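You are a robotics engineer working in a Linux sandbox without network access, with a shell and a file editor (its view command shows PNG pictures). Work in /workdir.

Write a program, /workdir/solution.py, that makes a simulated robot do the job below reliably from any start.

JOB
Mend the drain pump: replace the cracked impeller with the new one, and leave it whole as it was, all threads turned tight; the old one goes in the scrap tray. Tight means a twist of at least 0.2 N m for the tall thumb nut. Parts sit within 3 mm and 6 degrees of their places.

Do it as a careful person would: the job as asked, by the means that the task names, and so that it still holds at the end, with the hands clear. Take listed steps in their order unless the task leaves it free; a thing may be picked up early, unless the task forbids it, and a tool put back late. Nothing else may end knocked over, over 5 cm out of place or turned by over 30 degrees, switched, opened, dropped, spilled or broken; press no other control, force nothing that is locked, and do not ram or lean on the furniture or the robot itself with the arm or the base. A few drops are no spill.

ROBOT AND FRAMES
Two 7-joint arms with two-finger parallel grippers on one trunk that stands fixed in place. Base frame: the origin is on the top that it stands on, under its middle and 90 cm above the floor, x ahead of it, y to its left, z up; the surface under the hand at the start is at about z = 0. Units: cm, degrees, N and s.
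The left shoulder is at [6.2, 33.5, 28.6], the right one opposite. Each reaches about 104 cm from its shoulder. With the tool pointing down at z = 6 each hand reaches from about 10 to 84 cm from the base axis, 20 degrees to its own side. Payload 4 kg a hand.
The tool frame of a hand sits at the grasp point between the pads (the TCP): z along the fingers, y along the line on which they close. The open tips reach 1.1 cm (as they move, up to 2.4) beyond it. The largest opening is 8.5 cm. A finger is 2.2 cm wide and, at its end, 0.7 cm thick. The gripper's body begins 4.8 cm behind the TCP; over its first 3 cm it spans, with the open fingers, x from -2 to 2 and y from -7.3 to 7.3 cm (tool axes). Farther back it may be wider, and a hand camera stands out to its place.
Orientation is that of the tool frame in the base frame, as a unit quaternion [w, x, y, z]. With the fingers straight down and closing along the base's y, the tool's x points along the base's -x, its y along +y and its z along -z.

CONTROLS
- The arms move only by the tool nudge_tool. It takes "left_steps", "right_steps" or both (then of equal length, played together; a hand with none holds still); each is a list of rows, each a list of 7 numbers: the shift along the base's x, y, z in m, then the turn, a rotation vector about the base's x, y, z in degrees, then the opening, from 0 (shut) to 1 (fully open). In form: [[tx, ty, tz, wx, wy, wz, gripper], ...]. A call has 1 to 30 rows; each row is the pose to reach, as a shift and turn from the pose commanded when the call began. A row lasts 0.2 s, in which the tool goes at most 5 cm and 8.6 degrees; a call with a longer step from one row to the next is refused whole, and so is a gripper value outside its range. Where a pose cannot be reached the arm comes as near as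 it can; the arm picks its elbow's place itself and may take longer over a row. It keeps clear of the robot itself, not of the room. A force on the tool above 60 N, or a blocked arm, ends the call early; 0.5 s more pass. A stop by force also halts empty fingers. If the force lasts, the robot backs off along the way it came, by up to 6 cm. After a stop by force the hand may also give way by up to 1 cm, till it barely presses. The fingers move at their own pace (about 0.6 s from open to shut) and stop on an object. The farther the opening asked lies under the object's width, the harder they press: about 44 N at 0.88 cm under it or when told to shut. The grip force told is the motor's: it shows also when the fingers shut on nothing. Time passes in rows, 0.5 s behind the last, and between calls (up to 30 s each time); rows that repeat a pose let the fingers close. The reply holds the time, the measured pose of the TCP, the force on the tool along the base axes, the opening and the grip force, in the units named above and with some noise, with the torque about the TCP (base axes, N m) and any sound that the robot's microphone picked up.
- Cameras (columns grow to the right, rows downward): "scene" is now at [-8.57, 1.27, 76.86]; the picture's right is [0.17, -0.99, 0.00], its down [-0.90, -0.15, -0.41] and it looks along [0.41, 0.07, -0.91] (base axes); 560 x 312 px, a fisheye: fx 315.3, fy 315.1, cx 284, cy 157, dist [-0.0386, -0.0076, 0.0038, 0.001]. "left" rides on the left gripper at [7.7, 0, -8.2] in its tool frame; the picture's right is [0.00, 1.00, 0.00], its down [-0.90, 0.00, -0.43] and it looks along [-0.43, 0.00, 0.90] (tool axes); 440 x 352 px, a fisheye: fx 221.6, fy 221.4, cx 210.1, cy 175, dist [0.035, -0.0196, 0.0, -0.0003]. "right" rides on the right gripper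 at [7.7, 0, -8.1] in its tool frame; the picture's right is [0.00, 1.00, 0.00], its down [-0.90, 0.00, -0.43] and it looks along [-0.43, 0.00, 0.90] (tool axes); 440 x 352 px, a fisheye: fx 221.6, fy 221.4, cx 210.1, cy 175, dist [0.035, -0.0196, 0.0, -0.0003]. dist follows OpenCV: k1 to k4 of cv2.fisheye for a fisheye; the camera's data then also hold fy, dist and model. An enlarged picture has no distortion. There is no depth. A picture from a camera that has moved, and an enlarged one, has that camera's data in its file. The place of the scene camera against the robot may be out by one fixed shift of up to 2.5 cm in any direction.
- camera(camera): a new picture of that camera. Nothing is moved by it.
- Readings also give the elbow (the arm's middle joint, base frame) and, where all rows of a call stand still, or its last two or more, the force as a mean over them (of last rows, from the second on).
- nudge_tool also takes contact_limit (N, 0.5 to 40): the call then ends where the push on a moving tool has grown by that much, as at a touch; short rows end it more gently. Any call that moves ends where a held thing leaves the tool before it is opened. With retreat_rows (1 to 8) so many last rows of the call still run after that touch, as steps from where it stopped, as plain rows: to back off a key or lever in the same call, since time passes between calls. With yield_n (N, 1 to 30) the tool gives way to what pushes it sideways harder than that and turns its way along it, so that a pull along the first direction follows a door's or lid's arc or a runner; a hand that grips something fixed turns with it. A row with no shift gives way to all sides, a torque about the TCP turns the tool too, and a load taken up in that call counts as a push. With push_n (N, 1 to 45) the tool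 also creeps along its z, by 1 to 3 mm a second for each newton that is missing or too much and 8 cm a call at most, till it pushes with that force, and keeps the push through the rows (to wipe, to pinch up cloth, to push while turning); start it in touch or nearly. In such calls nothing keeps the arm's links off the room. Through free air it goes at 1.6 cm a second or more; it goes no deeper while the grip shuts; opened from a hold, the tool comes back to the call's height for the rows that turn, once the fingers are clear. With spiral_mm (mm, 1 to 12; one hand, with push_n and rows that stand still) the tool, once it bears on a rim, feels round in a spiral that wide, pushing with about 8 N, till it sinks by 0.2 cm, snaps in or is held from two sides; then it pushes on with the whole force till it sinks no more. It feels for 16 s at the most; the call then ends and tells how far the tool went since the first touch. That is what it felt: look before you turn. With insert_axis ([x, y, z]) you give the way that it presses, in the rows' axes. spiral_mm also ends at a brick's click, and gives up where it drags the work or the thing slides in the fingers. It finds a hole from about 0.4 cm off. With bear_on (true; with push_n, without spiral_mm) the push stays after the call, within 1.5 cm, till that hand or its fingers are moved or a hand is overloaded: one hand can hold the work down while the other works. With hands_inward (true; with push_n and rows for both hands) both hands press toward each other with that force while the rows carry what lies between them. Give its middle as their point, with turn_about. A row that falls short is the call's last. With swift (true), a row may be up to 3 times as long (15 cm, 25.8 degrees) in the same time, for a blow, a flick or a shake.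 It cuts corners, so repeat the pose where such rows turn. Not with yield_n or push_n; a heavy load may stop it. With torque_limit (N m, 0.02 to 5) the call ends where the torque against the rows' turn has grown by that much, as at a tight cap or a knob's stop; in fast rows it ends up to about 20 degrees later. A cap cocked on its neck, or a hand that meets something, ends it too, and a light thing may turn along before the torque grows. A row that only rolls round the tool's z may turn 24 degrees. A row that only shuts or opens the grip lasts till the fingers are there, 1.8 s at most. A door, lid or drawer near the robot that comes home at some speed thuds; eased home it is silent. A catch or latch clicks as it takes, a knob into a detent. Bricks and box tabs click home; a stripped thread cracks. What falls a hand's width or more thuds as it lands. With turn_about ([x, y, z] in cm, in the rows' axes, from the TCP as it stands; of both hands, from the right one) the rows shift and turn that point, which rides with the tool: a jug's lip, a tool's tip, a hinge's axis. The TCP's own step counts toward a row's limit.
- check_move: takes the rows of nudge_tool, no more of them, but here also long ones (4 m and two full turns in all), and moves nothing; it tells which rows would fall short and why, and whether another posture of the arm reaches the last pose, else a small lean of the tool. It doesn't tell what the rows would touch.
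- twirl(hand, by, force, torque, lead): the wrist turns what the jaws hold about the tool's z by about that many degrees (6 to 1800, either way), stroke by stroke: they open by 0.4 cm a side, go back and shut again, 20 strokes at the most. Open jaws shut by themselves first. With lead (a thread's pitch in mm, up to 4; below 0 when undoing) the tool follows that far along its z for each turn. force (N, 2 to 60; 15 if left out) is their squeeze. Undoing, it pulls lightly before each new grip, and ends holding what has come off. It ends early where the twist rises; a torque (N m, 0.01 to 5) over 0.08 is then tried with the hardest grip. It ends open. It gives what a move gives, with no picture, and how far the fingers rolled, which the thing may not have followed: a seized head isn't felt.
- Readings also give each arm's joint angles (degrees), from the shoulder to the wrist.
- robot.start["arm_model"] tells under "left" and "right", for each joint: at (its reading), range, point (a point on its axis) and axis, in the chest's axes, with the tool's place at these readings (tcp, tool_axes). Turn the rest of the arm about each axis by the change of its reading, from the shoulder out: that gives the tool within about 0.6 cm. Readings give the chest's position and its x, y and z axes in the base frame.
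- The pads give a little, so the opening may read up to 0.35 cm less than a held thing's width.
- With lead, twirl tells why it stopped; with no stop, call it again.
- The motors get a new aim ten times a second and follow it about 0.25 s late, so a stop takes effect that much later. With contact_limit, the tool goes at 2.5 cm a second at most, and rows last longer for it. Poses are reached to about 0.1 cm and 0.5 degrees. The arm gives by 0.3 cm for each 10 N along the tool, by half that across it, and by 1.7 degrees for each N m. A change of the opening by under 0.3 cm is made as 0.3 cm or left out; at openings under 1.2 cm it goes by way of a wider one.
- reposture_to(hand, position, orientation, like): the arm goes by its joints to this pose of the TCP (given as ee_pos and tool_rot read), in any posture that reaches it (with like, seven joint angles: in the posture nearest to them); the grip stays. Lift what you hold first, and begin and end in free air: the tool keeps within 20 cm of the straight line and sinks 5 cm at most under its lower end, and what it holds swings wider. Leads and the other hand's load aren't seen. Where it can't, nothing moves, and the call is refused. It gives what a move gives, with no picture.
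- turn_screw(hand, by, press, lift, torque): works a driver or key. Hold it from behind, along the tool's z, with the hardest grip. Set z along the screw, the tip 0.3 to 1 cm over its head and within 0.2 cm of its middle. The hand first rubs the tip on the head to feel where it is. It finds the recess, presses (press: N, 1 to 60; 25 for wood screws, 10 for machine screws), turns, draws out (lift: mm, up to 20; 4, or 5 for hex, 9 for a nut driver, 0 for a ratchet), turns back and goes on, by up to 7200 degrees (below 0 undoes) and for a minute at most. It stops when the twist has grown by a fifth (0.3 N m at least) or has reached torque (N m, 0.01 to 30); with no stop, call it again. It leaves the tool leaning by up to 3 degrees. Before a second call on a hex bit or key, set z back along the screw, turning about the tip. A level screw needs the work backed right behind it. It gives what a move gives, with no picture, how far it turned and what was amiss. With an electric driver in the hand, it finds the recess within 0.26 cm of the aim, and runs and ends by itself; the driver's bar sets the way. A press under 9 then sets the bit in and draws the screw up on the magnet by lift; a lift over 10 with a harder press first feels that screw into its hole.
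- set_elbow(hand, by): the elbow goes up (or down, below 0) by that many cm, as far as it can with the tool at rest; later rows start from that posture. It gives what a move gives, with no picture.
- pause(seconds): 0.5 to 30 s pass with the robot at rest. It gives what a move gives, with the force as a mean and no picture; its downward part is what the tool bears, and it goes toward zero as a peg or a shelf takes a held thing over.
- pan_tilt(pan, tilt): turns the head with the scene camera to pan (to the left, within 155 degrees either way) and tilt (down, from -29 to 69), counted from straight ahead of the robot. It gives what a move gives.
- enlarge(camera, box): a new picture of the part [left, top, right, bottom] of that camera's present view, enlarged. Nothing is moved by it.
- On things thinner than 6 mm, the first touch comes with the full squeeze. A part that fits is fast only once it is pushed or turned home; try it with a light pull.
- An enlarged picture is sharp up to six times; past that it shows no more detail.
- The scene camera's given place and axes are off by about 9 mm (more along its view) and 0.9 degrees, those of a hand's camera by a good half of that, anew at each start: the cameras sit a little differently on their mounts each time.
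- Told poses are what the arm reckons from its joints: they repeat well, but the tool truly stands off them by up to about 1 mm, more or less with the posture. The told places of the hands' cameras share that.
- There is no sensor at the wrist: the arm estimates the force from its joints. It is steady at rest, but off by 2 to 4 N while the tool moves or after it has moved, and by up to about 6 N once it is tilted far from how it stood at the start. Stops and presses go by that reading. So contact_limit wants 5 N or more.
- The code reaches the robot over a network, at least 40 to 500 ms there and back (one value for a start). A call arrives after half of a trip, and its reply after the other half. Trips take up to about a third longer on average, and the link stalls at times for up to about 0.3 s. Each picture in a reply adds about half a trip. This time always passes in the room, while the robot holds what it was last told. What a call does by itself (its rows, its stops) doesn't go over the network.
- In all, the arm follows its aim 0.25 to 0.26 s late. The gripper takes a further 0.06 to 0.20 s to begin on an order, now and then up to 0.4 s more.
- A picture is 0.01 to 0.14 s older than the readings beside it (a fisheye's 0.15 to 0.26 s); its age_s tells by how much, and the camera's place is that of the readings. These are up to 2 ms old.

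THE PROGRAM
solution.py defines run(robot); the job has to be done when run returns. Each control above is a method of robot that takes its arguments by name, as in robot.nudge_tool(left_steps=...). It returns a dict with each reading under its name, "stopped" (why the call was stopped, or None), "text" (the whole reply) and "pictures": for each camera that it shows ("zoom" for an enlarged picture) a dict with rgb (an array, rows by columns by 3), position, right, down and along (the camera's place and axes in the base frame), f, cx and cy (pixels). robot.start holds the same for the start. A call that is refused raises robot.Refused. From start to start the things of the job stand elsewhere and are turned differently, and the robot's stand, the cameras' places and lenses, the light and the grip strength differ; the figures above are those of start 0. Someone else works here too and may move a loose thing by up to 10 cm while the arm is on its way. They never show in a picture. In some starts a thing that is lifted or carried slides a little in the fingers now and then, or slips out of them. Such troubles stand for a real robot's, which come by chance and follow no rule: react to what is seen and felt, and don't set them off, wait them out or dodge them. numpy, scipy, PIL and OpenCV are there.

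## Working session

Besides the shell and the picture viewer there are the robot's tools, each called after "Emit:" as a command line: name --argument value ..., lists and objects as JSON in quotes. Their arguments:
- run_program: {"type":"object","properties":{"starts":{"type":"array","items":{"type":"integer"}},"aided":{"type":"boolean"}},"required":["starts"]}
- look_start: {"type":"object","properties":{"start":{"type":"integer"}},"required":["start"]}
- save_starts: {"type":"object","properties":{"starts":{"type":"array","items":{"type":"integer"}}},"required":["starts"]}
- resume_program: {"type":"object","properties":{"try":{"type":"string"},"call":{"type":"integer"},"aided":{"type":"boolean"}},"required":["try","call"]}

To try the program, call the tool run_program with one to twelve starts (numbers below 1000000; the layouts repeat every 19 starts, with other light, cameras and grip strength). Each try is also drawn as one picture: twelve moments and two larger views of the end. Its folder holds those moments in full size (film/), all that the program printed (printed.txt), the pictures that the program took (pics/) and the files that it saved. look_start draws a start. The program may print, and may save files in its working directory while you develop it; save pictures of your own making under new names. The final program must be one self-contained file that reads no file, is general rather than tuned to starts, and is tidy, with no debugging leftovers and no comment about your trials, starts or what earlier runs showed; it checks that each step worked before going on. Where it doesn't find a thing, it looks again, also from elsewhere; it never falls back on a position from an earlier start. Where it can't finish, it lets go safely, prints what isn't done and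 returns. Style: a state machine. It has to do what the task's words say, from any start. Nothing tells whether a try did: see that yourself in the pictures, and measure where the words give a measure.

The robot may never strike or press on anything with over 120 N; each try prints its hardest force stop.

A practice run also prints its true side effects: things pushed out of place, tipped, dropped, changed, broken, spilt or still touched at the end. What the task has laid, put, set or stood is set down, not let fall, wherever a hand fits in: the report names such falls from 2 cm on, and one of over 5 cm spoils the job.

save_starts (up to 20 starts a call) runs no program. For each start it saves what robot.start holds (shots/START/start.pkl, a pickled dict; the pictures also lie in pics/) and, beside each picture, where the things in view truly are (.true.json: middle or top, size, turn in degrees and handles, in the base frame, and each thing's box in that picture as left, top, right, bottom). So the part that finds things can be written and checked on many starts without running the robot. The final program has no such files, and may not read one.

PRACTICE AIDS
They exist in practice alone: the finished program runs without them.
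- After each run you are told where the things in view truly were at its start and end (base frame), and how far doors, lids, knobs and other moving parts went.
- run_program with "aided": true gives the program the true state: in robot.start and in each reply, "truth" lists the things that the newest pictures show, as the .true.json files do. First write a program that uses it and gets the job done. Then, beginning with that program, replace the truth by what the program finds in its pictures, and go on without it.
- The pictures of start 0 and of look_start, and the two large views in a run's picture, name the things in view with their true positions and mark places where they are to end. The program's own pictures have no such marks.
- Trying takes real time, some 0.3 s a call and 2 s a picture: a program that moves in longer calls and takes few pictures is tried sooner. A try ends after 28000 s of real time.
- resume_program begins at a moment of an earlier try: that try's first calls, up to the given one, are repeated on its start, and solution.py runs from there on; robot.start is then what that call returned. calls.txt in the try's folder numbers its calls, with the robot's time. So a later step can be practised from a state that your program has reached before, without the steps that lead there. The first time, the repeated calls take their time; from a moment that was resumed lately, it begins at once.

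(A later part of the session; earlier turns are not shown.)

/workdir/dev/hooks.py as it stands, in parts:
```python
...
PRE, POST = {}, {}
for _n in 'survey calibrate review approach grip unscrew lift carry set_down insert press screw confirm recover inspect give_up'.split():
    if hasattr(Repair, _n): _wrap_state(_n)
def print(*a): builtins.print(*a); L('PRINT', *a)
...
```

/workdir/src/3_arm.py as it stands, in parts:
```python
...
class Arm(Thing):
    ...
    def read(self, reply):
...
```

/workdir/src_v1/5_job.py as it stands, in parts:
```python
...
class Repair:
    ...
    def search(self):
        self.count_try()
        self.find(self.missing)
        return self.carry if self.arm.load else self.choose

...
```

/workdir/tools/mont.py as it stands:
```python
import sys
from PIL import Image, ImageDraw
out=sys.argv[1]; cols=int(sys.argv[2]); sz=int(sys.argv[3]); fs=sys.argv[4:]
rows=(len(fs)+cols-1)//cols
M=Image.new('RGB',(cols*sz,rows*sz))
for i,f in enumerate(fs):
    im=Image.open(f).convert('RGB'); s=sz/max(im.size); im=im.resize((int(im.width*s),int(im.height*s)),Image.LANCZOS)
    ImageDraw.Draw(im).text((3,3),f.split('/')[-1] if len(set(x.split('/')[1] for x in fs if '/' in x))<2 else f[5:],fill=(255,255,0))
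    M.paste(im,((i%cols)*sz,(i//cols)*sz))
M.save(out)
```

```bash
cd /workdir; grep -n "^==" runs/011_start10/log.txt | cut -c1-110 | sed -n '36,70p'; for s in 3 17 12; do echo S$s; grep -E "twirl" runs/011_start$s/log.txt | sed -E 's/\{.hand.: .right., //; s/F\[.*\] Tz/Tz/' | cut -c1-220; done
```

```text
180:== set_down [housing set aside] goal set aside tries 1 t 837 call 148
190:== approach [shaft cap set aside] goal set aside tries 0 t 851 call 157
194:== grip [shaft cap set aside] goal set aside tries 1 t 854 call 160
199:== lift [shaft cap set aside] goal set aside tries 1 t 860 call 164
201:== carry [shaft cap set aside] goal set aside tries 1 t 861 call 165
206:== set_down [shaft cap set aside] goal set aside tries 1 t 867 call 169
216:== approach [cracked impeller put in the scrap tray] goal set aside tries 0 t 882 call 178
221:== grip [cracked impeller put in the scrap tray] goal put in the scrap tray tries 1 t 888 call 182
227:== lift [cracked impeller put in the scrap tray] goal put in the scrap tray tries 1 t 895 call 187
229:== carry [cracked impeller put in the scrap tray] goal put in the scrap tray tries 1 t 897 call 188
235:== set_down [cracked impeller put in the scrap tray] goal put in the scrap tray tries 1 t 901 call 193
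245:== approach [new impeller fitted] goal put in the scrap tray tries 0 t 916 call 202
249:== grip [new impeller fitted] goal fitted tries 1 t 920 call 205
256:== lift [new impeller fitted] goal fitted tries 1 t 930 call 211
258:== carry [new impeller fitted] goal fitted tries 1 t 932 call 212
264:== insert [new impeller fitted] goal fitted tries 1 t 938 call 217
272:== confirm [new impeller fitted] goal fitted tries 1 t 950 call 224
278:== approach [shaft cap fitted] goal fitted tries 0 t 952 call 228
282:== grip [shaft cap fitted] goal fitted tries 1 t 957 call 231
288:== lift [shaft cap fitted] goal fitted tries 1 t 966 call 236
290:== carry [shaft cap fitted] goal fitted tries 1 t 968 call 237
295:== carry [shaft cap fitted] goal set aside tries 1 t 975 call 241
299:== set_down [shaft cap fitted] goal set aside tries 1 t 980 call 244
312:== approach [shaft cap fitted] goal set aside tries 1 t 998 call 256
316:== grip [shaft cap fitted] goal fitted tries 2 t 1000 call 259
321:== lift [shaft cap fitted] goal fitted tries 2 t 1008 call 263
323:== carry [shaft cap fitted] goal fitted tries 2 t 1009 call 264
327:== carry [shaft cap fitted] goal set aside tries 2 t 1015 call 267
331:== set_down [shaft cap fitted] goal set aside tries 2 t 1020 call 270
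341:== approach [shaft cap fitted] goal set aside tries 2 t 1034 call 279
345:== grip [shaft cap fitted] goal fitted tries 3 t 1036 call 282
350:== lift [shaft cap fitted] goal fitted tries 3 t 1044 call 286
352:== carry [shaft cap fitted] goal fitted tries 3 t 1045 call 287
356:== carry [shaft cap fitted] goal set aside tries 3 t 1051 call 290
360:== set_down [shaft cap fitted] goal set aside tries 3 t 1055 call 293
S3
   .28 t110 twirl 'by': -1200, 'lead': -1.0} -> p[39.02, 10.87, 12.99] Tz0.04 w3.65 J7 165 J3 -45 fingers rolled: -670.0 strokes: 5
   .29 t183 twirl 'by': -1200, 'lead': -1.0} -> p[39.02, 10.85, 13.12] Tz-0.05 w3.73 J7 162 J3 -52 fingers rolled: -720.0 strokes: 5
   .30 t255 twirl 'by': -1200, 'lead': -1.0} -> p[39.04, 10.88, 13.28] Tz-0.06 w3.73 J7 161 J3 -53 fingers rolled: -720.0 strokes: 5
   .47 t284 twirl 'by': -1200, 'lead': -1.0} -> p[39.09, 10.75, 14.01] Tz0.12 w2.43 J7 170 J3 -38 fingers rolled: -130.0 strokes: 2 stopped: it has come off its thread and is still held
   .72 t380 twirl 'by': -1200, 'lead': -1.0} -> p[31.43, 15.85, 12.98] Tz0.16 w3.73 J7 164 J3 -47 fingers rolled: -670.0 strokes: 5
   .73 t451 twirl 'by': -1200, 'lead': -1.0} -> p[31.39, 15.77, 13.12] Tz0.07 w3.73 J7 161 J3 -53 fingers rolled: -720.0 strokes: 5
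   .74 t523 twirl 'by': -1200, 'lead': -1.0} -> p[31.38, 15.76, 13.18] Tz-0.02 w3.73 J7 160 J3 -54 fingers rolled: -720.0 strokes: 5
   .94 t554 twirl 'by': -1200, 'lead': -1.0} -> p[31.49, 15.72, 13.91] Tz0.06 w2.48 J7 166 J3 -44 fingers rolled: -130.0 strokes: 2 stopped: it has come off its thread and is still held
   .117 t648 twirl 'by': -1200, 'lead': -1.0} -> p[31.33, 6.02, 12.97] Tz0.06 w3.75 J7 169 J3 -63 fingers rolled: -690.0 strokes: 5
   .118 t719 twirl 'by': -1200, 'lead': -1.0} -> p[31.33, 5.97, 13.07] Tz0.18 w3.73 J7 170 J3 -65 fingers rolled: -720.0 strokes: 5
   .119 t791 twirl 'by': -1200, 'lead': -1.0} -> p[31.35, 5.99, 13.21] Tz-0.01 w3.75 J7 170 J3 -66 fingers rolled: -720.0 strokes: 5
   .139 t822 twirl 'by': -1200, 'lead': -1.0} -> p[31.46, 5.92, 13.96] Tz0.11 w2.48 J7 172 J3 -61 fingers rolled: -150.0 strokes: 2 stopped: it has come off its thread and is still held
   .321 t1119 twirl 'by': 1200, 'lead': 1.0, 'torque': 0.3} -> p[31.48, 6.16, 13.63] Tz0.13 w3.65 J7 -175 J3 56 fingers rolled: 990.0 strokes: 6
   .322 t1192 twirl 'by': 1200, 'lead': 1.0, 'torque': 0.3} -> p[31.4, 6.1, 13.95] Tz0.12 w3.73 J7 -176 J3 57 fingers rolled: 900.0 strokes: 6
   .323 t1230 twirl 'by': 1200, 'lead': 1.0, 'torque': 0.3} -> p[31.39, 6.06, 14.16] Tz0.13 w3.59 J7 -68 J3 17 fingers rolled: 270.0 strokes: 4 stopped: the twist at the wrist rose to the torque asked for
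   .324 t1242 twirl 'by': 60, 'lead': 1.0, 'torque': 0.3} -> p[31.36, 6.05, 14.16] Tz0.18 w3.59 J7 -69 J3 17 fingers rolled: 1.0 strokes: 2 stopped: the twist at the wrist rose to the torque asked for
   .354 t1343 twirl 'by': 1200, 'lead': 1.0, 'torque': 0.3} -> p[31.44, 15.83, 13.76] Tz0.2 w3.73 J7 -170 J3 34 fingers rolled: 970.0 strokes: 6
   .355 t1415 twirl 'by': 1200, 'lead': 1.0, 'torque': 0.3} -> p[31.42, 15.84, 14.08] Tz0.27 w3.75 J7 -172 J3 34 fingers rolled: 900.0 strokes: 6
   .356 t1464 twirl 'by': 1200, 'lead': 1.0, 'torque': 0.3} -> p[31.36, 15.88, 14.17] Tz0.09 w3.67 J7 -42 J3 -5 fingers rolled: 302.0 strokes: 5 stopped: the twist at the wrist rose to the torque asked for
   .357 t1475 twirl 'by': 60, 'lead': 1.0, 'torque': 0.3} -> p[31.35, 15.91, 14.16] Tz0.06 w3.59 J7 -43 J3 -4 fingers rolled: 1.0 strokes: 2 stopped: the twist at the wrist rose to the torque asked for
   .388 t1575 twirl 'by': 1200, 'lead': 1.0, 'torque': 0.3} -> p[39.03, 10.99, 13.62] Tz0.27 w3.59 J7 -169 J3 36 fingers rolled: 970.0 strokes: 6
   .389 t1645 twirl 'by': 1200, 'lead': 1.0, 'torque': 0.3} -> p[39.0, 10.97, 13.86] Tz0.21 w3.59 J7 -170 J3 36 fingers rolled: 900.0 strokes: 6
   .390 t1683 twirl 'by': 1200, 'lead': 1.0, 'torque': 0.3} -> p[39.23, 10.93, 13.95] Tz0.23 w3.59 J7 -76 J3 8 fingers rolled: 296.0 strokes: 4 stopped: the twist at the wrist rose to the torque asked for
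   .391 t1695 twirl 'by': 60, 'lead': 1.0, 'torque': 0.3} -> p[39.27, 10.92, 13.94] Tz0.09 w3.59 J7 -78 J3 8 fingers rolled: 1.0 strokes: 2 stopped: the twist at the wrist rose to the torque asked for
S17
   .27 t120 twirl 'by': -1200, 'lead': -1.0} -> p[32.39, 11.36, 13.29] Tz-0.19 w3.72 J7 167 J3 -57 fingers rolled: -860.0 strokes: 6
   .28 t189 twirl 'by': -1200, 'lead': -1.0} -> p[32.37, 11.41, 13.53] Tz-0.02 w3.72 J7 166 J3 -59 fingers rolled: -720.0 strokes: 5
   .29 t255 twirl 'by': -1200, 'lead': -1.0} -> p[32.36, 11.4, 14.31] Tz-0.19 w2.47 J7 166 J3 -60 fingers rolled: -720.0 strokes: 5 stopped: it has come off its thread and is still held
   .52 t361 twirl 'by': -1200, 'lead': -1.0} -> p[24.72, 16.45, 13.24] Tz-0.02 w3.6 J7 166 J3 -57 fingers rolled: -860.0 strokes: 6
   .53 t428 twirl 'by': -1200, 'lead': -1.0} -> p[24.8, 16.38, 13.48] Tz-0.06 w3.6 J7 165 J3 -60 fingers rolled: -720.0 strokes: 5
   .54 t493 twirl 'by': -1200, 'lead': -1.0} -> p[24.75, 16.25, 14.24] Tz-0.08 w2.4 J7 165 J3 -61 fingers rolled: -720.0 strokes: 5 stopped: it has come off its thread and is still held
   .78 t591 twirl 'by': -1200, 'lead': -1.0} -> p[24.56, 6.59, 13.19] Tz-0.04 w3.6 J7 168 J3 -64 fingers rolled: -691.0 strokes: 6
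   .79 t660 twirl 'by': -1200, 'lead': -1.0} -> p[24.57, 6.62, 13.51] Tz0.02 w3.72 J7 166 J3 -68 fingers rolled: -720.0 strokes: 5
   .80 t728 twirl 'by': -1200, 'lead': -1.0} -> p[24.56, 6.56, 13.8] Tz-0.06 w3.6 J7 166 J3 -70 fingers rolled: -720.0 strokes: 5
   .100 t757 twirl 'by': -1200, 'lead': -1.0} -> p[24.55, 6.56, 14.07] Tz-0.22 w2.47 J7 171 J3 -62 fingers rolled: -150.0 strokes: 2 stopped: it has come off its thread and is still held
   .283 t1056 twirl 'by': 1200, 'lead': 1.0, 'torque': 0.3} -> p[24.57, 6.54, 13.14] Tz-0.11 w3.6 J7 -175 J3 39 fingers rolled: 980.0 strokes: 6
   .284 t1126 twirl 'by': 1200, 'lead': 1.0, 'torque': 0.3} -> p[24.6, 6.58, 12.91] Tz-0.15 w3.6 J7 -174 J3 37 fingers rolled: 900.0 strokes: 6
   .285 t1163 twirl 'by': 1200, 'lead': 1.0, 'torque': 0.3} -> p[24.52, 6.55, 12.83] Tz0.03 w3.55 J7 -76 J3 3 fingers rolled: 295.0 strokes: 4 stopped: the twist at the wrist rose to the torque asked for
   .286 t1174 twirl 'by': 60, 'lead': 1.0, 'torque': 0.3} -> p[24.47, 6.51, 12.84] Tz-0.17 w3.55 J7 -77 J3 4 fingers rolled: 0.0 strokes: 2 stopped: the twist at the wrist rose to the torque asked for
   .317 t1275 twirl 'by': 1200, 'lead': 1.0, 'torque': 0.3} -> p[24.67, 16.28, 13.13] Tz0.03 w3.6 J7 -170 J3 32 fingers rolled: 970.0 strokes: 6
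   .318 t1345 twirl 'by': 1200, 'lead': 1.0, 'torque': 0.3} -> p[24.72, 16.38, 12.87] Tz-0.08 w3.6 J7 -171 J3 32 fingers rolled: 900.0 strokes: 6
   .319 t1382 twirl 'by': 1200, 'lead': 1.0, 'torque': 0.3} -> p[24.7, 16.33, 12.81] Tz-0.04 w3.6 J7 -78 J3 4 fingers rolled: 296.0 strokes: 4 stopped: the twist at the wrist rose to the torque asked for
   .320 t1393 twirl 'by': 60, 'lead': 1.0, 'torque': 0.3} -> p[24.66, 16.38, 12.81] Tz-0.05 w3.55 J7 -79 J3 4 fingers rolled: 1.0 strokes: 2 stopped: the twist at the wrist rose to the torque asked for
   .350 t1493 twirl 'by': 1200, 'lead': 1.0, 'torque': 0.3} -> p[32.29, 11.4, 12.99] Tz-0.26 w3.55 J7 -175 J3 41 fingers rolled: 980.0 strokes: 6
   .351 t1564 twirl 'by': 1200, 'lead': 1.0, 'torque': 0.3} -> p[32.28, 11.4, 12.81] Tz-0.29 w3.55 J7 -175 J3 40 fingers rolled: 900.0 strokes: 6
   .352 t1602 twirl 'by': 1200, 'lead': 1.0, 'torque': 0.3} -> p[32.34, 11.36, 12.81] Tz-0.09 w3.55 J7 -79 J3 9 fingers rolled: 296.0 strokes: 4 stopped: the twist at the wrist rose to the torque asked for
   .353 t1613 twirl 'by': 60, 'lead': 1.0, 'torque': 0.3} -> p[32.43, 11.36, 12.82] Tz-0.12 w3.55 J7 -80 J3 9 fingers rolled: 0.0 strokes: 2 stopped: the twist at the wrist rose to the torque asked for
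S12
   .27 t113 twirl 'by': -1200, 'lead': -1.0} -> p[38.96, 10.98, 13.11] Tz-0.09 w3.72 J7 164 J3 -44 fingers rolled: -671.0 strokes: 6
   .28 t183 twirl 'by': -1200, 'lead': -1.0} -> p[38.98, 10.99, 13.35] Tz-0.02 w3.72 J7 161 J3 -52 fingers rolled: -720.0 strokes: 5
   .29 t252 twirl 'by': -1200, 'lead': -1.0} -> p[39.01, 10.97, 13.63] Tz-0.14 w3.69 J7 160 J3 -54 fingers rolled: -720.0 strokes: 5
   .46 t281 twirl 'by': -1200, 'lead': -1.0} -> p[39.01, 10.83, 14.08] Tz-0.34 w2.47 J7 169 J3 -39 fingers rolled: -130.0 strokes: 2 stopped: it has come off its thread and is still held
   .69 t388 twirl 'by': -1200, 'lead': -1.0} -> p[31.33, 15.86, 13.21] Tz-0.31 w3.72 J7 162 J3 -49 fingers rolled: -850.0 strokes: 6
   .70 t457 twirl 'by': -1200, 'lead': -1.0} -> p[31.32, 15.93, 13.49] Tz-0.02 w3.72 J7 160 J3 -54 fingers rolled: -720.0 strokes: 5
   .71 t524 twirl 'by': -1200, 'lead': -1.0} -> p[31.34, 15.89, 14.38] Tz-0.39 w2.47 J7 160 J3 -55 fingers rolled: -720.0 strokes: 5 stopped: it has come off its thread and is still held
   .95 t631 twirl 'by': -1200, 'lead': -1.0} -> p[31.28, 6.13, 13.2] Tz0.03 w3.76 J7 170 J3 -63 fingers rolled: -870.0 strokes: 6
   .96 t701 twirl 'by': -1200, 'lead': -1.0} -> p[31.28, 6.06, 13.5] Tz-0.12 w3.72 J7 169 J3 -65 fingers rolled: -720.0 strokes: 5
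   .97 t767 twirl 'by': -1200, 'lead': -1.0} -> p[31.24, 6.12, 14.16] Tz-0.17 w2.47 J7 169 J3 -66 fingers rolled: -720.0 strokes: 5 stopped: it has come off its thread and is still held
   .281 t1075 twirl 'by': 1200, 'lead': 1.0, 'torque': 0.3} -> p[31.39, 6.13, 13.12] Tz0.02 w3.72 J7 -176 J3 55 fingers rolled: 990.0 strokes: 6
   .282 t1148 twirl 'by': 1200, 'lead': 1.0, 'torque': 0.3} -> p[31.31, 6.08, 12.94] Tz-0.04 w3.72 J7 -175 J3 55 fingers rolled: 900.0 strokes: 6
   .283 t1187 twirl 'by': 1200, 'lead': 1.0, 'torque': 0.3} -> p[31.16, 6.11, 12.94] Tz0.04 w3.69 J7 -77 J3 18 fingers rolled: 270.0 strokes: 4 stopped: the twist at the wrist rose to the torque asked for
   .284 t1198 twirl 'by': 60, 'lead': 1.0, 'torque': 0.3} -> p[31.12, 6.1, 12.93] Tz0.06 w3.61 J7 -78 J3 18 fingers rolled: 1.0 strokes: 2 stopped: the twist at the wrist rose to the torque asked for
   .323 t1311 twirl 'by': 1200, 'lead': 1.0, 'torque': 0.3} -> p[31.23, 15.79, 13.23] Tz-0.28 w3.72 J7 -170 J3 34 fingers rolled: 970.0 strokes: 6
   .324 t1384 twirl 'by': 1200, 'lead': 1.0, 'torque': 0.3} -> p[31.31, 15.85, 13.03] Tz-0.05 w3.72 J7 -170 J3 34 fingers rolled: 900.0 strokes: 6
   .325 t1422 twirl 'by': 1200, 'lead': 1.0, 'torque': 0.3} -> p[31.34, 15.86, 12.97] Tz-0.18 w3.69 J7 -77 J3 6 fingers rolled: 296.0 strokes: 4 stopped: the twist at the wrist rose to the torque asked for
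   .326 t1433 twirl 'by': 60, 'lead': 1.0, 'torque': 0.3} -> p[31.38, 15.88, 12.95] Tz0.01 w3.61 J7 -78 J3 6 fingers rolled: 0.0 strokes: 2 stopped: the twist at the wrist rose to the torque asked for
   .360 t1538 twirl 'by': 1200, 'lead': 1.0, 'torque': 0.3} -> p[38.95, 11.03, 13.11] Tz-0.08 w3.61 J7 -169 J3 35 fingers rolled: 970.0 strokes: 6
   .361 t1610 twirl 'by': 1200, 'lead': 1.0, 'torque': 0.3} -> p[38.94, 10.97, 12.97] Tz-0.16 w3.61 J7 -170 J3 36 fingers rolled: 900.0 strokes: 6
   .362 t1647 twirl 'by': 1200, 'lead': 1.0, 'torque': 0.3} -> p[39.03, 10.97, 12.96] Tz-0.26 w3.61 J7 -75 J3 8 fingers rolled: 296.0 strokes: 4 stopped: the twist at the wrist rose to the torque asked for
   .363 t1658 twirl 'by': 60, 'lead': 1.0, 'torque': 0.3} -> p[39.05, 10.99, 12.94] Tz-0.03 w3.61 J7 -76 J3 8 fingers rolled: 0.0 strokes: 2 stopped: the twist at the wrist rose to the torque asked for
```

```bash
cd /workdir; grep -H "see_load shaft cap" runs/011_*/log.txt | cut -c6-260 | head -14; ls runs/011_start10/ | grep -E "load_shaftcap" | head -4; python3 tools/mont.py v/m1.png 3 400 $(ls runs/011_start10/*load_shaftcap* | head -3) $(ls runs/011_start3/*load_shaftcap* | head -3)
```

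```text
011_start10/log.txt:  #54 see_load shaft cap False 0.00/0 0.00/0 0.00/0 at [43.34 12.39 11.79] yaw -160.0 tilt 0.3 | err [ 0.14 -0.11 -0.11] true yaw 200 tilt 0 inhand [-0.07 -0.09  2.72] turn [ 0.23 -0.04  0.27] planned [0.   0.   2.66] cpu 0.1
011_start10/log.txt:  #77 see_load shaft cap False 0.34/83 0.48/96 0.48/97 at [32.36 16.45 11.87] yaw -0.5 tilt 0.1 | err [-0.04  0.25 -0.13] true yaw 0 tilt 1 inhand [0.16 0.21 2.7 ] turn [-0.34  0.46  0.  ] planned [0.   0.   2.66] cpu 0.2
011_start10/log.txt:  #78 see_load shaft cap True 0.16/38 1.00/37 1.00/37 at [43.02 20.3  11.85] yaw -120.2 tilt 0.1 | err [ 0.12 -0.1  -0.05] true yaw 240 tilt 1 inhand [-0.03 -0.04  2.63] turn [-0.32  0.21 -0.07] planned [0.   0.   2.66] cpu 0.1
011_start10/log.txt:  #84 see_load shaft cap False 0.31/85 0.48/94 0.39/95 at [32.37 16.47 11.85] yaw -0.7 tilt 0.2 | err [ 0.07  0.27 -0.15] true yaw -3 tilt 1 inhand [0.05 0.2  2.72] turn [ 0.24  0.33 -0.38] planned [0.   0.   2.66] cpu 0.2
011_start10/log.txt:  #85 see_load shaft cap True 0.99/39 0.98/40 0.99/38 at [42.88 20.3  11.9 ] yaw -119.6 tilt 0.4 | err [ 0.08 -0.2  -0.2 ] true yaw 238 tilt 1 inhand [-0.16 -0.05  2.72] turn [ 0.24  0.33 -0.39] planned [0.   0.   2.66] cpu 0.1
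011_start10/log.txt:  #91 see_load shaft cap False 0.30/87 0.39/88 0.47/95 at [32.31 16.46 11.87] yaw -0.6 tilt 0.0 | err [ 0.11  0.26 -0.03] true yaw -8 tilt 0 inhand [-0.01  0.27  2.68] turn [-0.29  0.14 -0.38] planned [0.   0.   2.66] cpu 0.2
011_start10/log.txt:  #92 see_load shaft cap True 0.38/39 1.00/37 0.99/38 at [42.98 20.4  11.85] yaw -119.6 tilt 0.6 | err [ 0.08 -0.1  -0.05] true yaw 233 tilt 1 inhand [-0.2  -0.02  2.66] turn [-0.27 -0.02 -0.4 ] planned [0.   0.   2.66] cpu 0.1
011_start10/log.txt:  #98 see_load shaft cap False 0.31/88 0.39/84 0.39/77 at [32.22 16.44 11.76] yaw -0.6 tilt 0.4 | err [ 0.12  0.34 -0.14] true yaw -3 tilt 1 inhand [0.04 0.28 2.71] turn [ 0.22  0.08 -0.12] planned [0.   0.   2.66] cpu 0.1
011_start10/log.txt:  #99 see_load shaft cap True 0.88/34 0.56/34 0.99/37 at [43.13 20.46 11.9 ] yaw -119.9 tilt 0.6 | err [ 0.13 -0.14 -0.1 ] true yaw 238 tilt 1 inhand [ 0.01 -0.08  2.66] turn [ 0.23  0.22 -0.13] planned [0.   0.   2.66] cpu 0.1
011_start10/log.txt:  #105 see_load shaft cap False 0.30/87 0.32/98 0.38/82 at [32.29 16.41 11.81] yaw -1.0 tilt 0.3 | err [ 0.09  0.21 -0.19] true yaw -3 tilt 1 inhand [0.05 0.23 2.71] turn [-0.72 -0.02  0.13] planned [0.   0.   2.66] cpu 0.2
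011_start10/log.txt:  #106 see_load shaft cap True 0.96/36 0.97/36 0.97/35 at [43.15 20.47 12.03] yaw -120.1 tilt 1.2 | err [ 0.15 -0.03  0.03] true yaw 238 tilt 0 inhand [ 0.04 -0.08  2.53] turn [-0.71 -1.06  0.22] planned [0.   0.   2.66] cpu 0.1
011_start10/log.txt:  #112 see_load shaft cap False 0.30/82 0.38/86 0.38/95 at [32.24 16.41 11.87] yaw -1.1 tilt 0.3 | err [ 0.14  0.31 -0.13] true yaw -3 tilt 0 inhand [0.04 0.26 2.75] turn [ 0.   -0.    0.13] planned [0.   0.   2.66] cpu 0.2
011_start10/log.txt:  #113 see_load shaft cap True 0.28/37 0.69/35 0.97/36 at [43.12 20.48 11.93] yaw -119.6 tilt 0.7 | err [ 0.12 -0.12 -0.07] true yaw 239 tilt 1 inhand [-0.03 -0.04  2.61] turn [ 0.03 -0.44  0.13] planned [0.   0.   2.66] cpu 0.1
011_start10/log.txt:  #119 see_load shaft cap False 0.27/83 0.35/94 0.37/94 at [32.39 16.42 11.84] yaw -1.0 tilt 0.3 | err [-0.01  0.32 -0.16] true yaw -9 tilt 0 inhand [0.04 0.27 2.74] turn [0.1  0.4  0.13] planned [0.   0.   2.66] cpu 0.2
o054_see_load_shaftcap.jpg
o077_see_load_shaftcap.jpg
o078_see_load_shaftcap.jpg
o084_see_load_shaftcap.jpg
```

View /workdir/v/m1.png

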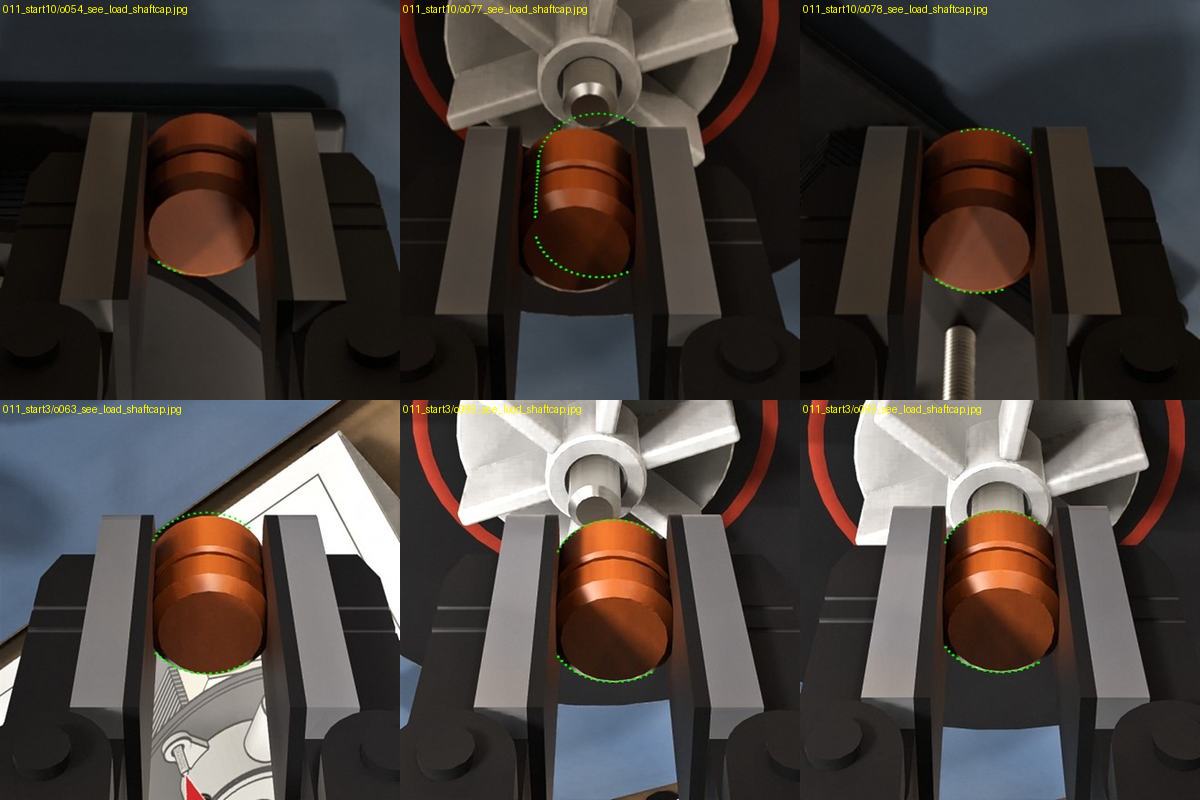

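```bash
cd /workdir; for s in 3 17 12; do echo S$s; grep "^==" runs/011_start$s/log.txt | awk '{printf "%s ", $2} END {print ""}' | sed 's/approach grip lift carry set_down/[PARK]/g; s/approach grip lift carry insert confirm/[FIT]/g; s/approach grip lift carry insert screw confirm/[SCREW]/g; s/approach grip unscrew lift carry set_down/[UNDO]/g;s/approach grip lift carry insert press confirm/[CAP]/g'; grep -E "False|stopped in|out of reach|!!|REFUSED|thud|snap|pop" runs/011_start$s/log.txt | grep -v "contact_limit" | cut -c1-200; done
```

```text
S3
survey calibrate review approach grip unscrew recover review [UNDO] approach grip unscrew recover review [UNDO] approach grip unscrew recover review [UNDO] [PARK] [PARK] [PARK] [FIT] [CAP] [FIT] [SCREW] [SCREW] [SCREW] inspect review 
   .183 t882 1r [0. 0. 0.] [0. 0. 0.] g0.4  -> p[33.74, 10.97, 11.77] F[-1.0, 0.4, -0.9] Tz0.29 w1.57 J7 101 J3 -2 heard: pop
   .268 t990 2r [-0.  -0.  -0.2] [0. 0. 0.] g0.4  -> p[33.78, 10.91, 11.59] F[0.0, -2.7, 12.0] Tz0.09 w1.57 J7 100 J3 -4 heard: snap
S17
survey calibrate review [UNDO] [UNDO] approach grip unscrew recover review [UNDO] [PARK] [PARK] [PARK] [FIT] [CAP] [FIT] [SCREW] [SCREW] [SCREW] inspect review 
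   .230 t928 2r [-0.  -0.  -0.2] [0. 0. 0.] g0.4  -> p[26.87, 11.45, 11.78] F[-0.8, -4.4, 12.5] Tz0.03 w1.56 J7 86 J3 -14 heard: snap
S12
survey calibrate review approach grip unscrew recover review [UNDO] [UNDO] [UNDO] [PARK] [PARK] [PARK] [FIT] [CAP] [FIT] [SCREW] approach grip lift carry insert insert screw confirm [SCREW] inspect review 
   .226 t943 2r [-0.  -0.  -0.2] [0. 0. 0.] g0.4  -> p[33.57, 10.99, 11.65] F[1.4, -5.3, 11.6] Tz0.28 w1.56 J7 97 J3 -7 heard: snap
```

```bash
cd /workdir; n=$(grep -n "^== insert \[thumb nut 2" runs/011_start12/log.txt | head -1 | cut -d: -f1); sed -n "$((n-14)),$((n+26))p" runs/011_start12/log.txt | cut -c1-300; grep -h -E "^== insert" -A9 runs/011_start{3,17,12}/log.txt | grep -E "#[0-9]+ see" | sed -E 's/.*(see_load|see) //; s/ at \[.*\| err/ err/; s/true yaw.*//' | awk '{print}' | head -60
```

```text
== grip [thumb nut 2 fitted] goal fitted tries 1 t 1207 call 292
   .293 t1212 21r [ -0.04   0.06 -10.24] [-0.1  0.2 -0.1] g3.5 {'contact_limit': 6} -> p[26.49, -2.2, 7.02] F[0.0, -1.1, 0.9] Tz0.05 w3.61 J7 47 J3 -17
   .294 t1213 3r [-0.    0.01 -0.97] [-0.  0. -0.] g3.5 {'contact_limit': 6} -> p[26.5, -2.27, 6.02] F[1.5, -1.0, 0.8] Tz0.05 w3.61 J7 46 J3 -17
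  #100 see thumb nut 2 True 0.95/267 at [26.34 -2.12  3.2 ] yaw -60.0 tilt 0.0 | err [-0.06  0.18  0.  ] true yaw -5 tilt 0 cpu 0.0
   .296 t1215 2r [-0.07  0.1   0.07] [-0.1  0.2 -0.1] g3.5  -> p[26.41, -2.13, 6.11] F[1.7, -1.6, 0.4] Tz-0.17 w3.61 J7 46 J3 -17
   .297 t1216 1r [0. 0. 0.] [0. 0. 0.] g1.3  -> p[26.41, -2.13, 6.11] F[1.7, -1.7, 0.5] Tz-0.12 w2.47 J7 46 J3 -17
== lift [thumb nut 2 fitted] goal fitted tries 1 t 1216 call 297
   .298 t1217 5r [0. 0. 2.] [ 0. -0. -0.] g1.3 {'contact_limit': 9} -> p[26.44, -2.13, 8.14] F[1.6, -0.6, -0.5] Tz-0.29 w2.47 J7 48 J3 -19
== carry [thumb nut 2 fitted] goal fitted tries 1 t 1217 call 298
   .299 t1220 7r [ 0.    0.   11.97] [ 0. -0. -0.] g1.3  -> p[26.36, -2.07, 20.12] F[1.5, -0.5, -0.7] Tz-0.17 w2.47 J7 54 J3 -25
   .300 t1222 11r [ 4.97 18.01 -0.01] [-0.  -0.   3.2] g1.3  -> p[31.35, 15.94, 20.04] F[0.4, -2.4, -0.6] Tz-0.18 w2.47 J7 51 J3 -22
  #101 see_load thumb nut 2 True 0.98/158 0.97/161 0.96/162 at [31.31 15.94 17.12] yaw -56.6 tilt 0.1 | err [0.01 0.14 0.02] true yaw -2 tilt 0 inhand [0.   0.08 5.21] turn [-0.45  0.13 -0.3 ] planned [0.   0.   5.18] cpu 0.3
  #102 see pump True 0.85/133 at [33.55 11.    5.4 ] yaw -0.4 tilt 0.0 | err [ 0.05  0.1  -0.  ] true yaw 0 tilt 0 cpu 0.3
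  #103 undisturbed True 0.91/175 0.96/102 0.00/0 0.85/815
== insert [thumb nut 2 fitted] goal fitted tries 1 t 1222 call 303
   .304 t1227 12r [-0.01 -0.01 -5.24] [-0.1 -0.1  0.1] g1.3 {'contact_limit': 6} -> p[31.36, 15.91, 14.82] F[2.1, -0.8, 0.7] Tz-0.03 w2.47 J7 50 J3 -21
  #104 see_load thumb nut 2 True 0.78/151 0.79/152 0.81/153 at [31.33 15.89 11.9 ] yaw -56.4 tilt 0.1 | err [ 0.03  0.09 -0.  ] true yaw -2 tilt 0 inhand [-0.01  0.06  5.21] turn [-0.45  0.13 -0.53] planned [0.   0.   5.18] cpu 0.2
  #105 see pump True 0.79/77 at [33.54 11.    5.4 ] yaw -0.8 tilt 0.0 | err [ 0.04  0.1  -0.  ] true yaw 0 tilt 0 cpu 0.2
   .307 t1229 2r [-0.02  0.02 -0.03] [-0.1 -0.1 -0.6] g1.3  -> p[31.36, 15.9, 14.82] F[1.8, -1.1, 0.1] Tz-0.06 w2.47 J7 49 J3 -21
   .308 t1231 17r [-0.07  0.03 -2.31] [-0.1  0.1 -0.3] g1.3 {'contact_limit': 6} -> p[31.38, 15.91, 14.32] F[1.4, -1.4, 1.1] Tz-0.11 w2.47 J7 49 J3 -21 stopped in row 7 (right hand): the force on the tool changed by as much as was asked; the commanded pose now lies on the row's line, as far along as
   .309 t1231 1r [0. 0. 0.] [0. 0. 0.] g1.3  -> p[31.38, 15.91, 14.32] F[1.4, -1.5, 0.9] Tz-0.09 w2.47 J7 49 J3 -21
   .310 t1233 14r [-0.09  0.02 -1.81] [-0.1  0.1 -0.3] g1.3 {'contact_limit': 6} -> p[31.33, 15.92, 14.28] F[0.9, -1.5, 0.2] Tz-0.07 w2.47 J7 49 J3 -21 stopped in row 4 (right hand): the force on the tool changed by as much as was asked; the commanded pose now lies on the row's line, as far along as
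   .311 t1234 1r [0. 0. 0.] [0. 0. 0.] g1.3  -> p[31.35, 15.92, 14.3] F[0.8, -1.6, 0.3] Tz-0.08 w2.47 J7 49 J3 -21
   .312 t1235 3r [-0.06  0.01  0.51] [-0.1  0.1 -0.3] g1.3 {'contact_limit': 20} -> p[31.22, 15.9, 14.8] F[0.8, -1.7, -1.0] Tz-0.33 w2.47 J7 48 J3 -21
== insert [thumb nut 2 fitted] goal fitted tries 2 t 1235 call 312
   .313 t1236 2r [0.05 0.02 0.01] [-0.1  0.1  0.7] g1.3 {'contact_limit': 6} -> p[31.38, 15.92, 14.83] F[0.6, -2.0, -0.8] Tz-0.21 w2.47 J7 49 J3 -21
  #106 see_load thumb nut 2 True 0.77/152 0.76/151 0.76/151 at [31.29 15.9  11.92] yaw -56.6 tilt 0.4 | err [-0.01  0.1   0.02] true yaw -2 tilt 1 inhand [-0.01  0.06  5.21] turn [-0.45  0.13 -0.69] planned [0.   0.   5.18] cpu 0.2
  #107 see pump True 0.77/75 at [33.5  10.98  5.4 ] yaw -0.8 tilt 0.0 | err [ 0.    0.08 -0.  ] true yaw 0 tilt 0 cpu 0.1
   .316 t1238 2r [-0.04  0.   -0.03] [-0.  -0.3  0. ] g1.3  -> p[31.26, 15.91, 14.87] F[0.7, -1.7, -0.9] Tz-0.18 w2.47 J7 49 J3 -21
   .317 t1241 17r [-0.02 -0.01 -2.36] [-0.1  0.1 -0. ] g1.3 {'contact_limit': 6} -> p[31.21, 15.91, 13.43] F[0.4, -1.3, 1.0] Tz-0.08 w2.47 J7 48 J3 -21 stopped in row 12 (right hand): the force on the tool changed by as much as was asked; the commanded pose now lies on the row's line, as far along a
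   .318 t1241 1r [0. 0. 0.] [0. 0. 0.] g1.3  -> p[31.21, 15.91, 13.43] F[0.6, -1.1, 0.9] Tz-0.09 w2.47 J7 48 J3 -21
   .319 t1243 8r [ 0.03 -0.01 -0.92] [-0.1  0.1 -0. ] g1.3 {'contact_limit': 6} -> p[31.21, 15.91, 13.43] F[0.5, -1.2, 1.1] Tz-0.09 w2.47 J7 48 J3 -21 stopped in row 4 (right hand): the force on the tool changed by as much as was asked; the commanded pose now lies on the row's line, as far along as 
   .320 t1244 1r [0. 0. 0.] [0. 0. 0.] g1.3  -> p[31.21, 15.91, 13.43] F[0.5, -1.2, 1.0] Tz-0.07 w2.47 J7 48 J3 -21
== screw [thumb nut 2 fitted] goal fitted tries 2 t 1244 call 320
   .321 t1245 1r [0. 0. 0.] [0. 0. 0.] g3.5  -> p[31.21, 15.92, 13.42] F[0.5, -1.2, 0.2] Tz-0.03 w3.53 J7 48 J3 -20
   .322 t1246 2r [ 0.08 -0.01 -0.04] [ 0.7 -0.1  0.4] g3.5  -> p[31.34, 15.99, 13.41] F[0.1, -1.4, 0.2] Tz-0.07 w3.53 J7 49 J3 -21
   .323 t1311 twirl {'hand': 'right', 'by': 1200, 'lead': 1.0, 'torque': 0.3} -> p[31.23, 15.79, 13.23] F[2.4, -0.1, 0.0] Tz-0.28 w3.72 J7 -170 J3 34 fingers rolled: 970.0 strokes: 6
   .324 t1384 twirl {'hand': 'right', 'by': 1200, 'lead': 1.0, 'torque': 0.3} -> p[31.31, 15.85, 13.03] F[0.5, -2.2, 0.1] Tz-0.05 w3.72 J7 -170 J3 34 fingers rolled: 900.0 strokes: 6
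   .325 t1422 twirl {'hand': 'right', 'by': 1200, 'lead': 1.0, 'torque': 0.3} -> p[31.34, 15.86, 12.97] F[0.7, -1.0, 0.3] Tz-0.18 w3.69 J7 -77 J3 6 fingers rolled: 296.0 strokes: 4 stopped: the twist at the wrist rose to the torque asked for
   .326 t1433 twirl {'hand': 'right', 'by': 60, 'lead': 1.0, 'torque': 0.3} -> p[31.38, 15.88, 12.95] F[0.5, -0.5, 0.2] Tz0.01 w3.61 J7 -78 J3 6 fingers rolled: 0.0 strokes: 2 stopped: the twist at the wrist rose to the torque asked for
   .327 t1436 12r [0. 0. 0.] [ 0.4 -0.2 77.8] g3.6  -> p[31.3, 15.86, 12.97] F[1.3, -1.5, -1.1] Tz-0.01 w3.61 J7 -11 J3 -14
new impeller True 0.91/538 0.92/538 0.92/538 err [ 0.25  0.08 -0.08] 
pump True 1.00/252 err [ 0.18  0.06 -0.  ] 
shaft cap True 0.79/56 0.48/69 0.47/70 err [ 0.26  0.07 -0.12] 
pump True 0.94/385 err [ 0.13  0.04 -0.  ] 
housing True 0.84/290 0.84/289 0.84/289 err [ 0.06  0.02 -0.04] 
pump True 0.94/107 err [ 0.12  0.05 -0.  ] 
thumb nut 3 True 0.84/133 0.84/132 0.85/132 err [0.14 0.14 0.03] 
pump True 0.92/107 err [ 0.07  0.09 -0.  ] 
thumb nut 2 True 0.84/155 0.84/150 0.83/152 err [ 0.09  0.12 -0.04] 
pump True 0.90/92 err [ 0.17  0.02 -0.  ] 
thumb nut 1 True 0.92/138 0.94/141 0.95/141 err [0.1  0.06 0.01] 
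pump True 0.90/85 err [ 0.08 -0.1  -0.  ] 
new impeller True 0.89/423 0.89/421 0.89/421 err [ 0.05 -0.02  0.06] 
pump True 0.93/320 err [-0.06 -0.08  0.  ] 
shaft cap True 0.86/56 0.30/69 0.23/72 err [ 0.06 -0.14 -0.17] 
pump True 0.93/403 err [-0.12 -0.11  0.  ] 
housing True 0.89/293 0.90/295 0.90/295 err [-0.14 -0.07 -0.02] 
pump True 0.99/111 err [-0.07 -0.07  0.  ] 
pump True 0.84/388 err [-0.09 -0.04  0.  ] 
thumb nut 3 True 0.81/135 0.83/136 0.83/137 err [-0.08  0.05  0.12] 
pump True 1.00/95 err [-0.06 -0.01  0.  ] 
thumb nut 2 True 0.82/136 0.85/140 0.84/140 err [-0.01  0.    0.03] 
pump True 0.91/70 err [-0.01  0.08  0.  ] 
thumb nut 1 True 0.82/142 0.93/141 0.92/141 err [-0.12  0.02  0.05] 
pump True 0.90/94 err [-0.07 -0.02  0.  ] 
new impeller True 0.89/534 0.91/533 0.91/533 err [-0.01  0.07 -0.02] 
pump True 0.99/251 err [0.04 0.1  0.  ] 
shaft cap True 0.79/56 0.78/53 0.78/53 err [ 0.13  0.09 -0.15] 
pump True 0.95/369 err [ 0.01  0.06 -0.  ] 
housing True 0.88/289 0.91/293 0.91/293 err [ 0.    0.05 -0.03] 
pump True 0.97/107 err [ 0.07  0.05 -0.  ] 
pump True 0.86/380 err [ 0.11  0.09 -0.  ] 
thumb nut 3 True 0.82/127 0.96/124 0.96/124 err [-0.01  0.18  0.14] 
pump True 0.89/105 err [ 0.1   0.16 -0.  ] 
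thumb nut 3 True 0.97/125 0.95/122 0.95/122 err [-0.06  0.22  0.14] 
pump True 0.90/104 err [ 0.1   0.14 -0.  ] 
thumb nut 2 True 0.78/151 0.79/152 0.81/153 err [ 0.03  0.09 -0.  ] 
pump True 0.79/77 err [ 0.04  0.1  -0.  ] 
thumb nut 2 True 0.77/152 0.76/151 0.76/151 err [-0.01  0.1   0.02] 
pump True 0.77/75 err [ 0.    0.08 -0.  ] 
thumb nut 1 True 0.81/150 0.85/150 0.87/148 err [-0.    0.13  0.1 ] 
pump True 0.88/95 err [ 0.05  0.12 -0.  ] 
thumb nut 1 True 0.86/150 0.86/144 0.86/143 err [-0.02  0.22  0.16] 
pump True 0.93/91 err [ 0.05  0.13 -0.  ] 
```

```bash
cd /workdir; python3 - <<'EOF'
import re,glob,numpy as np
for d in sorted(glob.glob('runs/0[01][789 1]_start*/')):
    try: L=open(d+'log.txt').read().split('\n')
    except: continue
    out=[]
    for l in L:
        m=re.search(r'#(\d+) see_load (.*?) (True|False).*inhand \[(.*?)\] turn \[(.*?)\] planned \[(.*?)\]',l)
        if m:
            a,t,p=[np.array(m.group(i).split(),float) for i in (4,5,6)]
            if np.linalg.norm(a-p)>0.33 or np.linalg.norm(t[:2])>3: out.append(f"#{m.group(1)} {m.group(2)} {np.round(a-p,2)} {t.round(0)}")
    print(d,len([l for l in L if 'see_load' in l]),out[:8], [l[-60:] for l in L if 'thud' in l or 'Slipped' in l or 'left the' in l])
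EOF
grep -n "thud\|Slipped" -B3 runs/008_start17/log.txt | cut -c1-300 | head -20
```

```text
runs/007_start0/ 0 [] []
runs/007_start10/ 0 [] []
runs/007_start17/ 0 [] []
runs/007_start3/ 0 [] []
runs/008_start0/ 6 ['#25 thumb nut 3 [-0.08 -0.02  0.04] [ 0. -4.  1.]'] []
runs/008_start10/ 6 [] []
runs/008_start17/ 12 ['#40 cracked impeller [-0.08 -0.05  0.38] [-0.  0. -0.]', '#42 cracked impeller [-0.1  -0.05  0.9 ] [-0. -0. -0.]', '#44 cracked impeller [-0.09 -0.05  0.9 ] [-0. -0. -0.]', '#46 cracked impeller [-0.1  -0.05  0.9 ] [-0. -0. -0.]', '#48 cracked impeller [-0.09 -0.05  0.9 ] [-0. -0. -0.]', '#50 cracked impeller [-0.09 -0.05  0.9 ] [-0. -0. -0.]', '#52 cracked impeller [-0.1  -0.05  0.9 ] [-0. -0. -0.]'] ['ng left the tool; the commanded pose is now the measured one', '  !! Slipped()']
runs/008_start3/ 0 [] ['ng left the tool; the commanded pose is now the measured one', '  !! Slipped()']
runs/009_start10/ 0 [] []
runs/009_start17/ 0 [] []
runs/009_start3/ 0 [] []
runs/009_start5/ 28 ['#15 thumb nut 1 [ 0.09  0.1  -0.6 ] [   0.   -0. -148.]', '#35 thumb nut 2 [0.01 0.11 0.33] [  0.  -1. -45.]'] []
runs/011_start10/ 40 ['#154 shaft cap [ 0.47  0.2  -0.26] [0. 1. 0.]', '#157 shaft cap [ 0.47  0.2  -0.26] [0. 1. 0.]', '#158 shaft cap [ 0.47  0.2  -0.26] [0. 1. 0.]', '#159 shaft cap [ 0.46  0.21 -0.26] [0. 1. 0.]'] []
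runs/011_start12/ 21 [] []
runs/011_start17/ 18 ['#15 thumb nut 1 [ 0.18 -0.05  0.3 ] [ 0.  1. 59.]'] []
runs/011_start3/ 18 [] []
231-== carry [cracked impeller put in the scrap tray] goal set aside tries 9 t 457 call 208
232-   .209 t463 21r [ 1.8  40.69 -0.01] [-0.1  0.2 32.4] g3.5  -> p[34.72, 17.74, 14.49] F[-0.1, 0.9, 1.3] Tz0.02 w4.68 J7 64 J3 -56
233-   .210 t465 6r [ 0.43  9.69 -0.  ] [-0.   0.1  7.7] g3.5  -> p[35.09, 24.0, 14.59] F[-1.0, 1.0, 0.8] Tz-0.08 w3.53 J7 73 J3 -54 stopped in row 4 (right hand): the held thing left the tool; the commanded pose is now the measured one
234:  !! Slipped()
```

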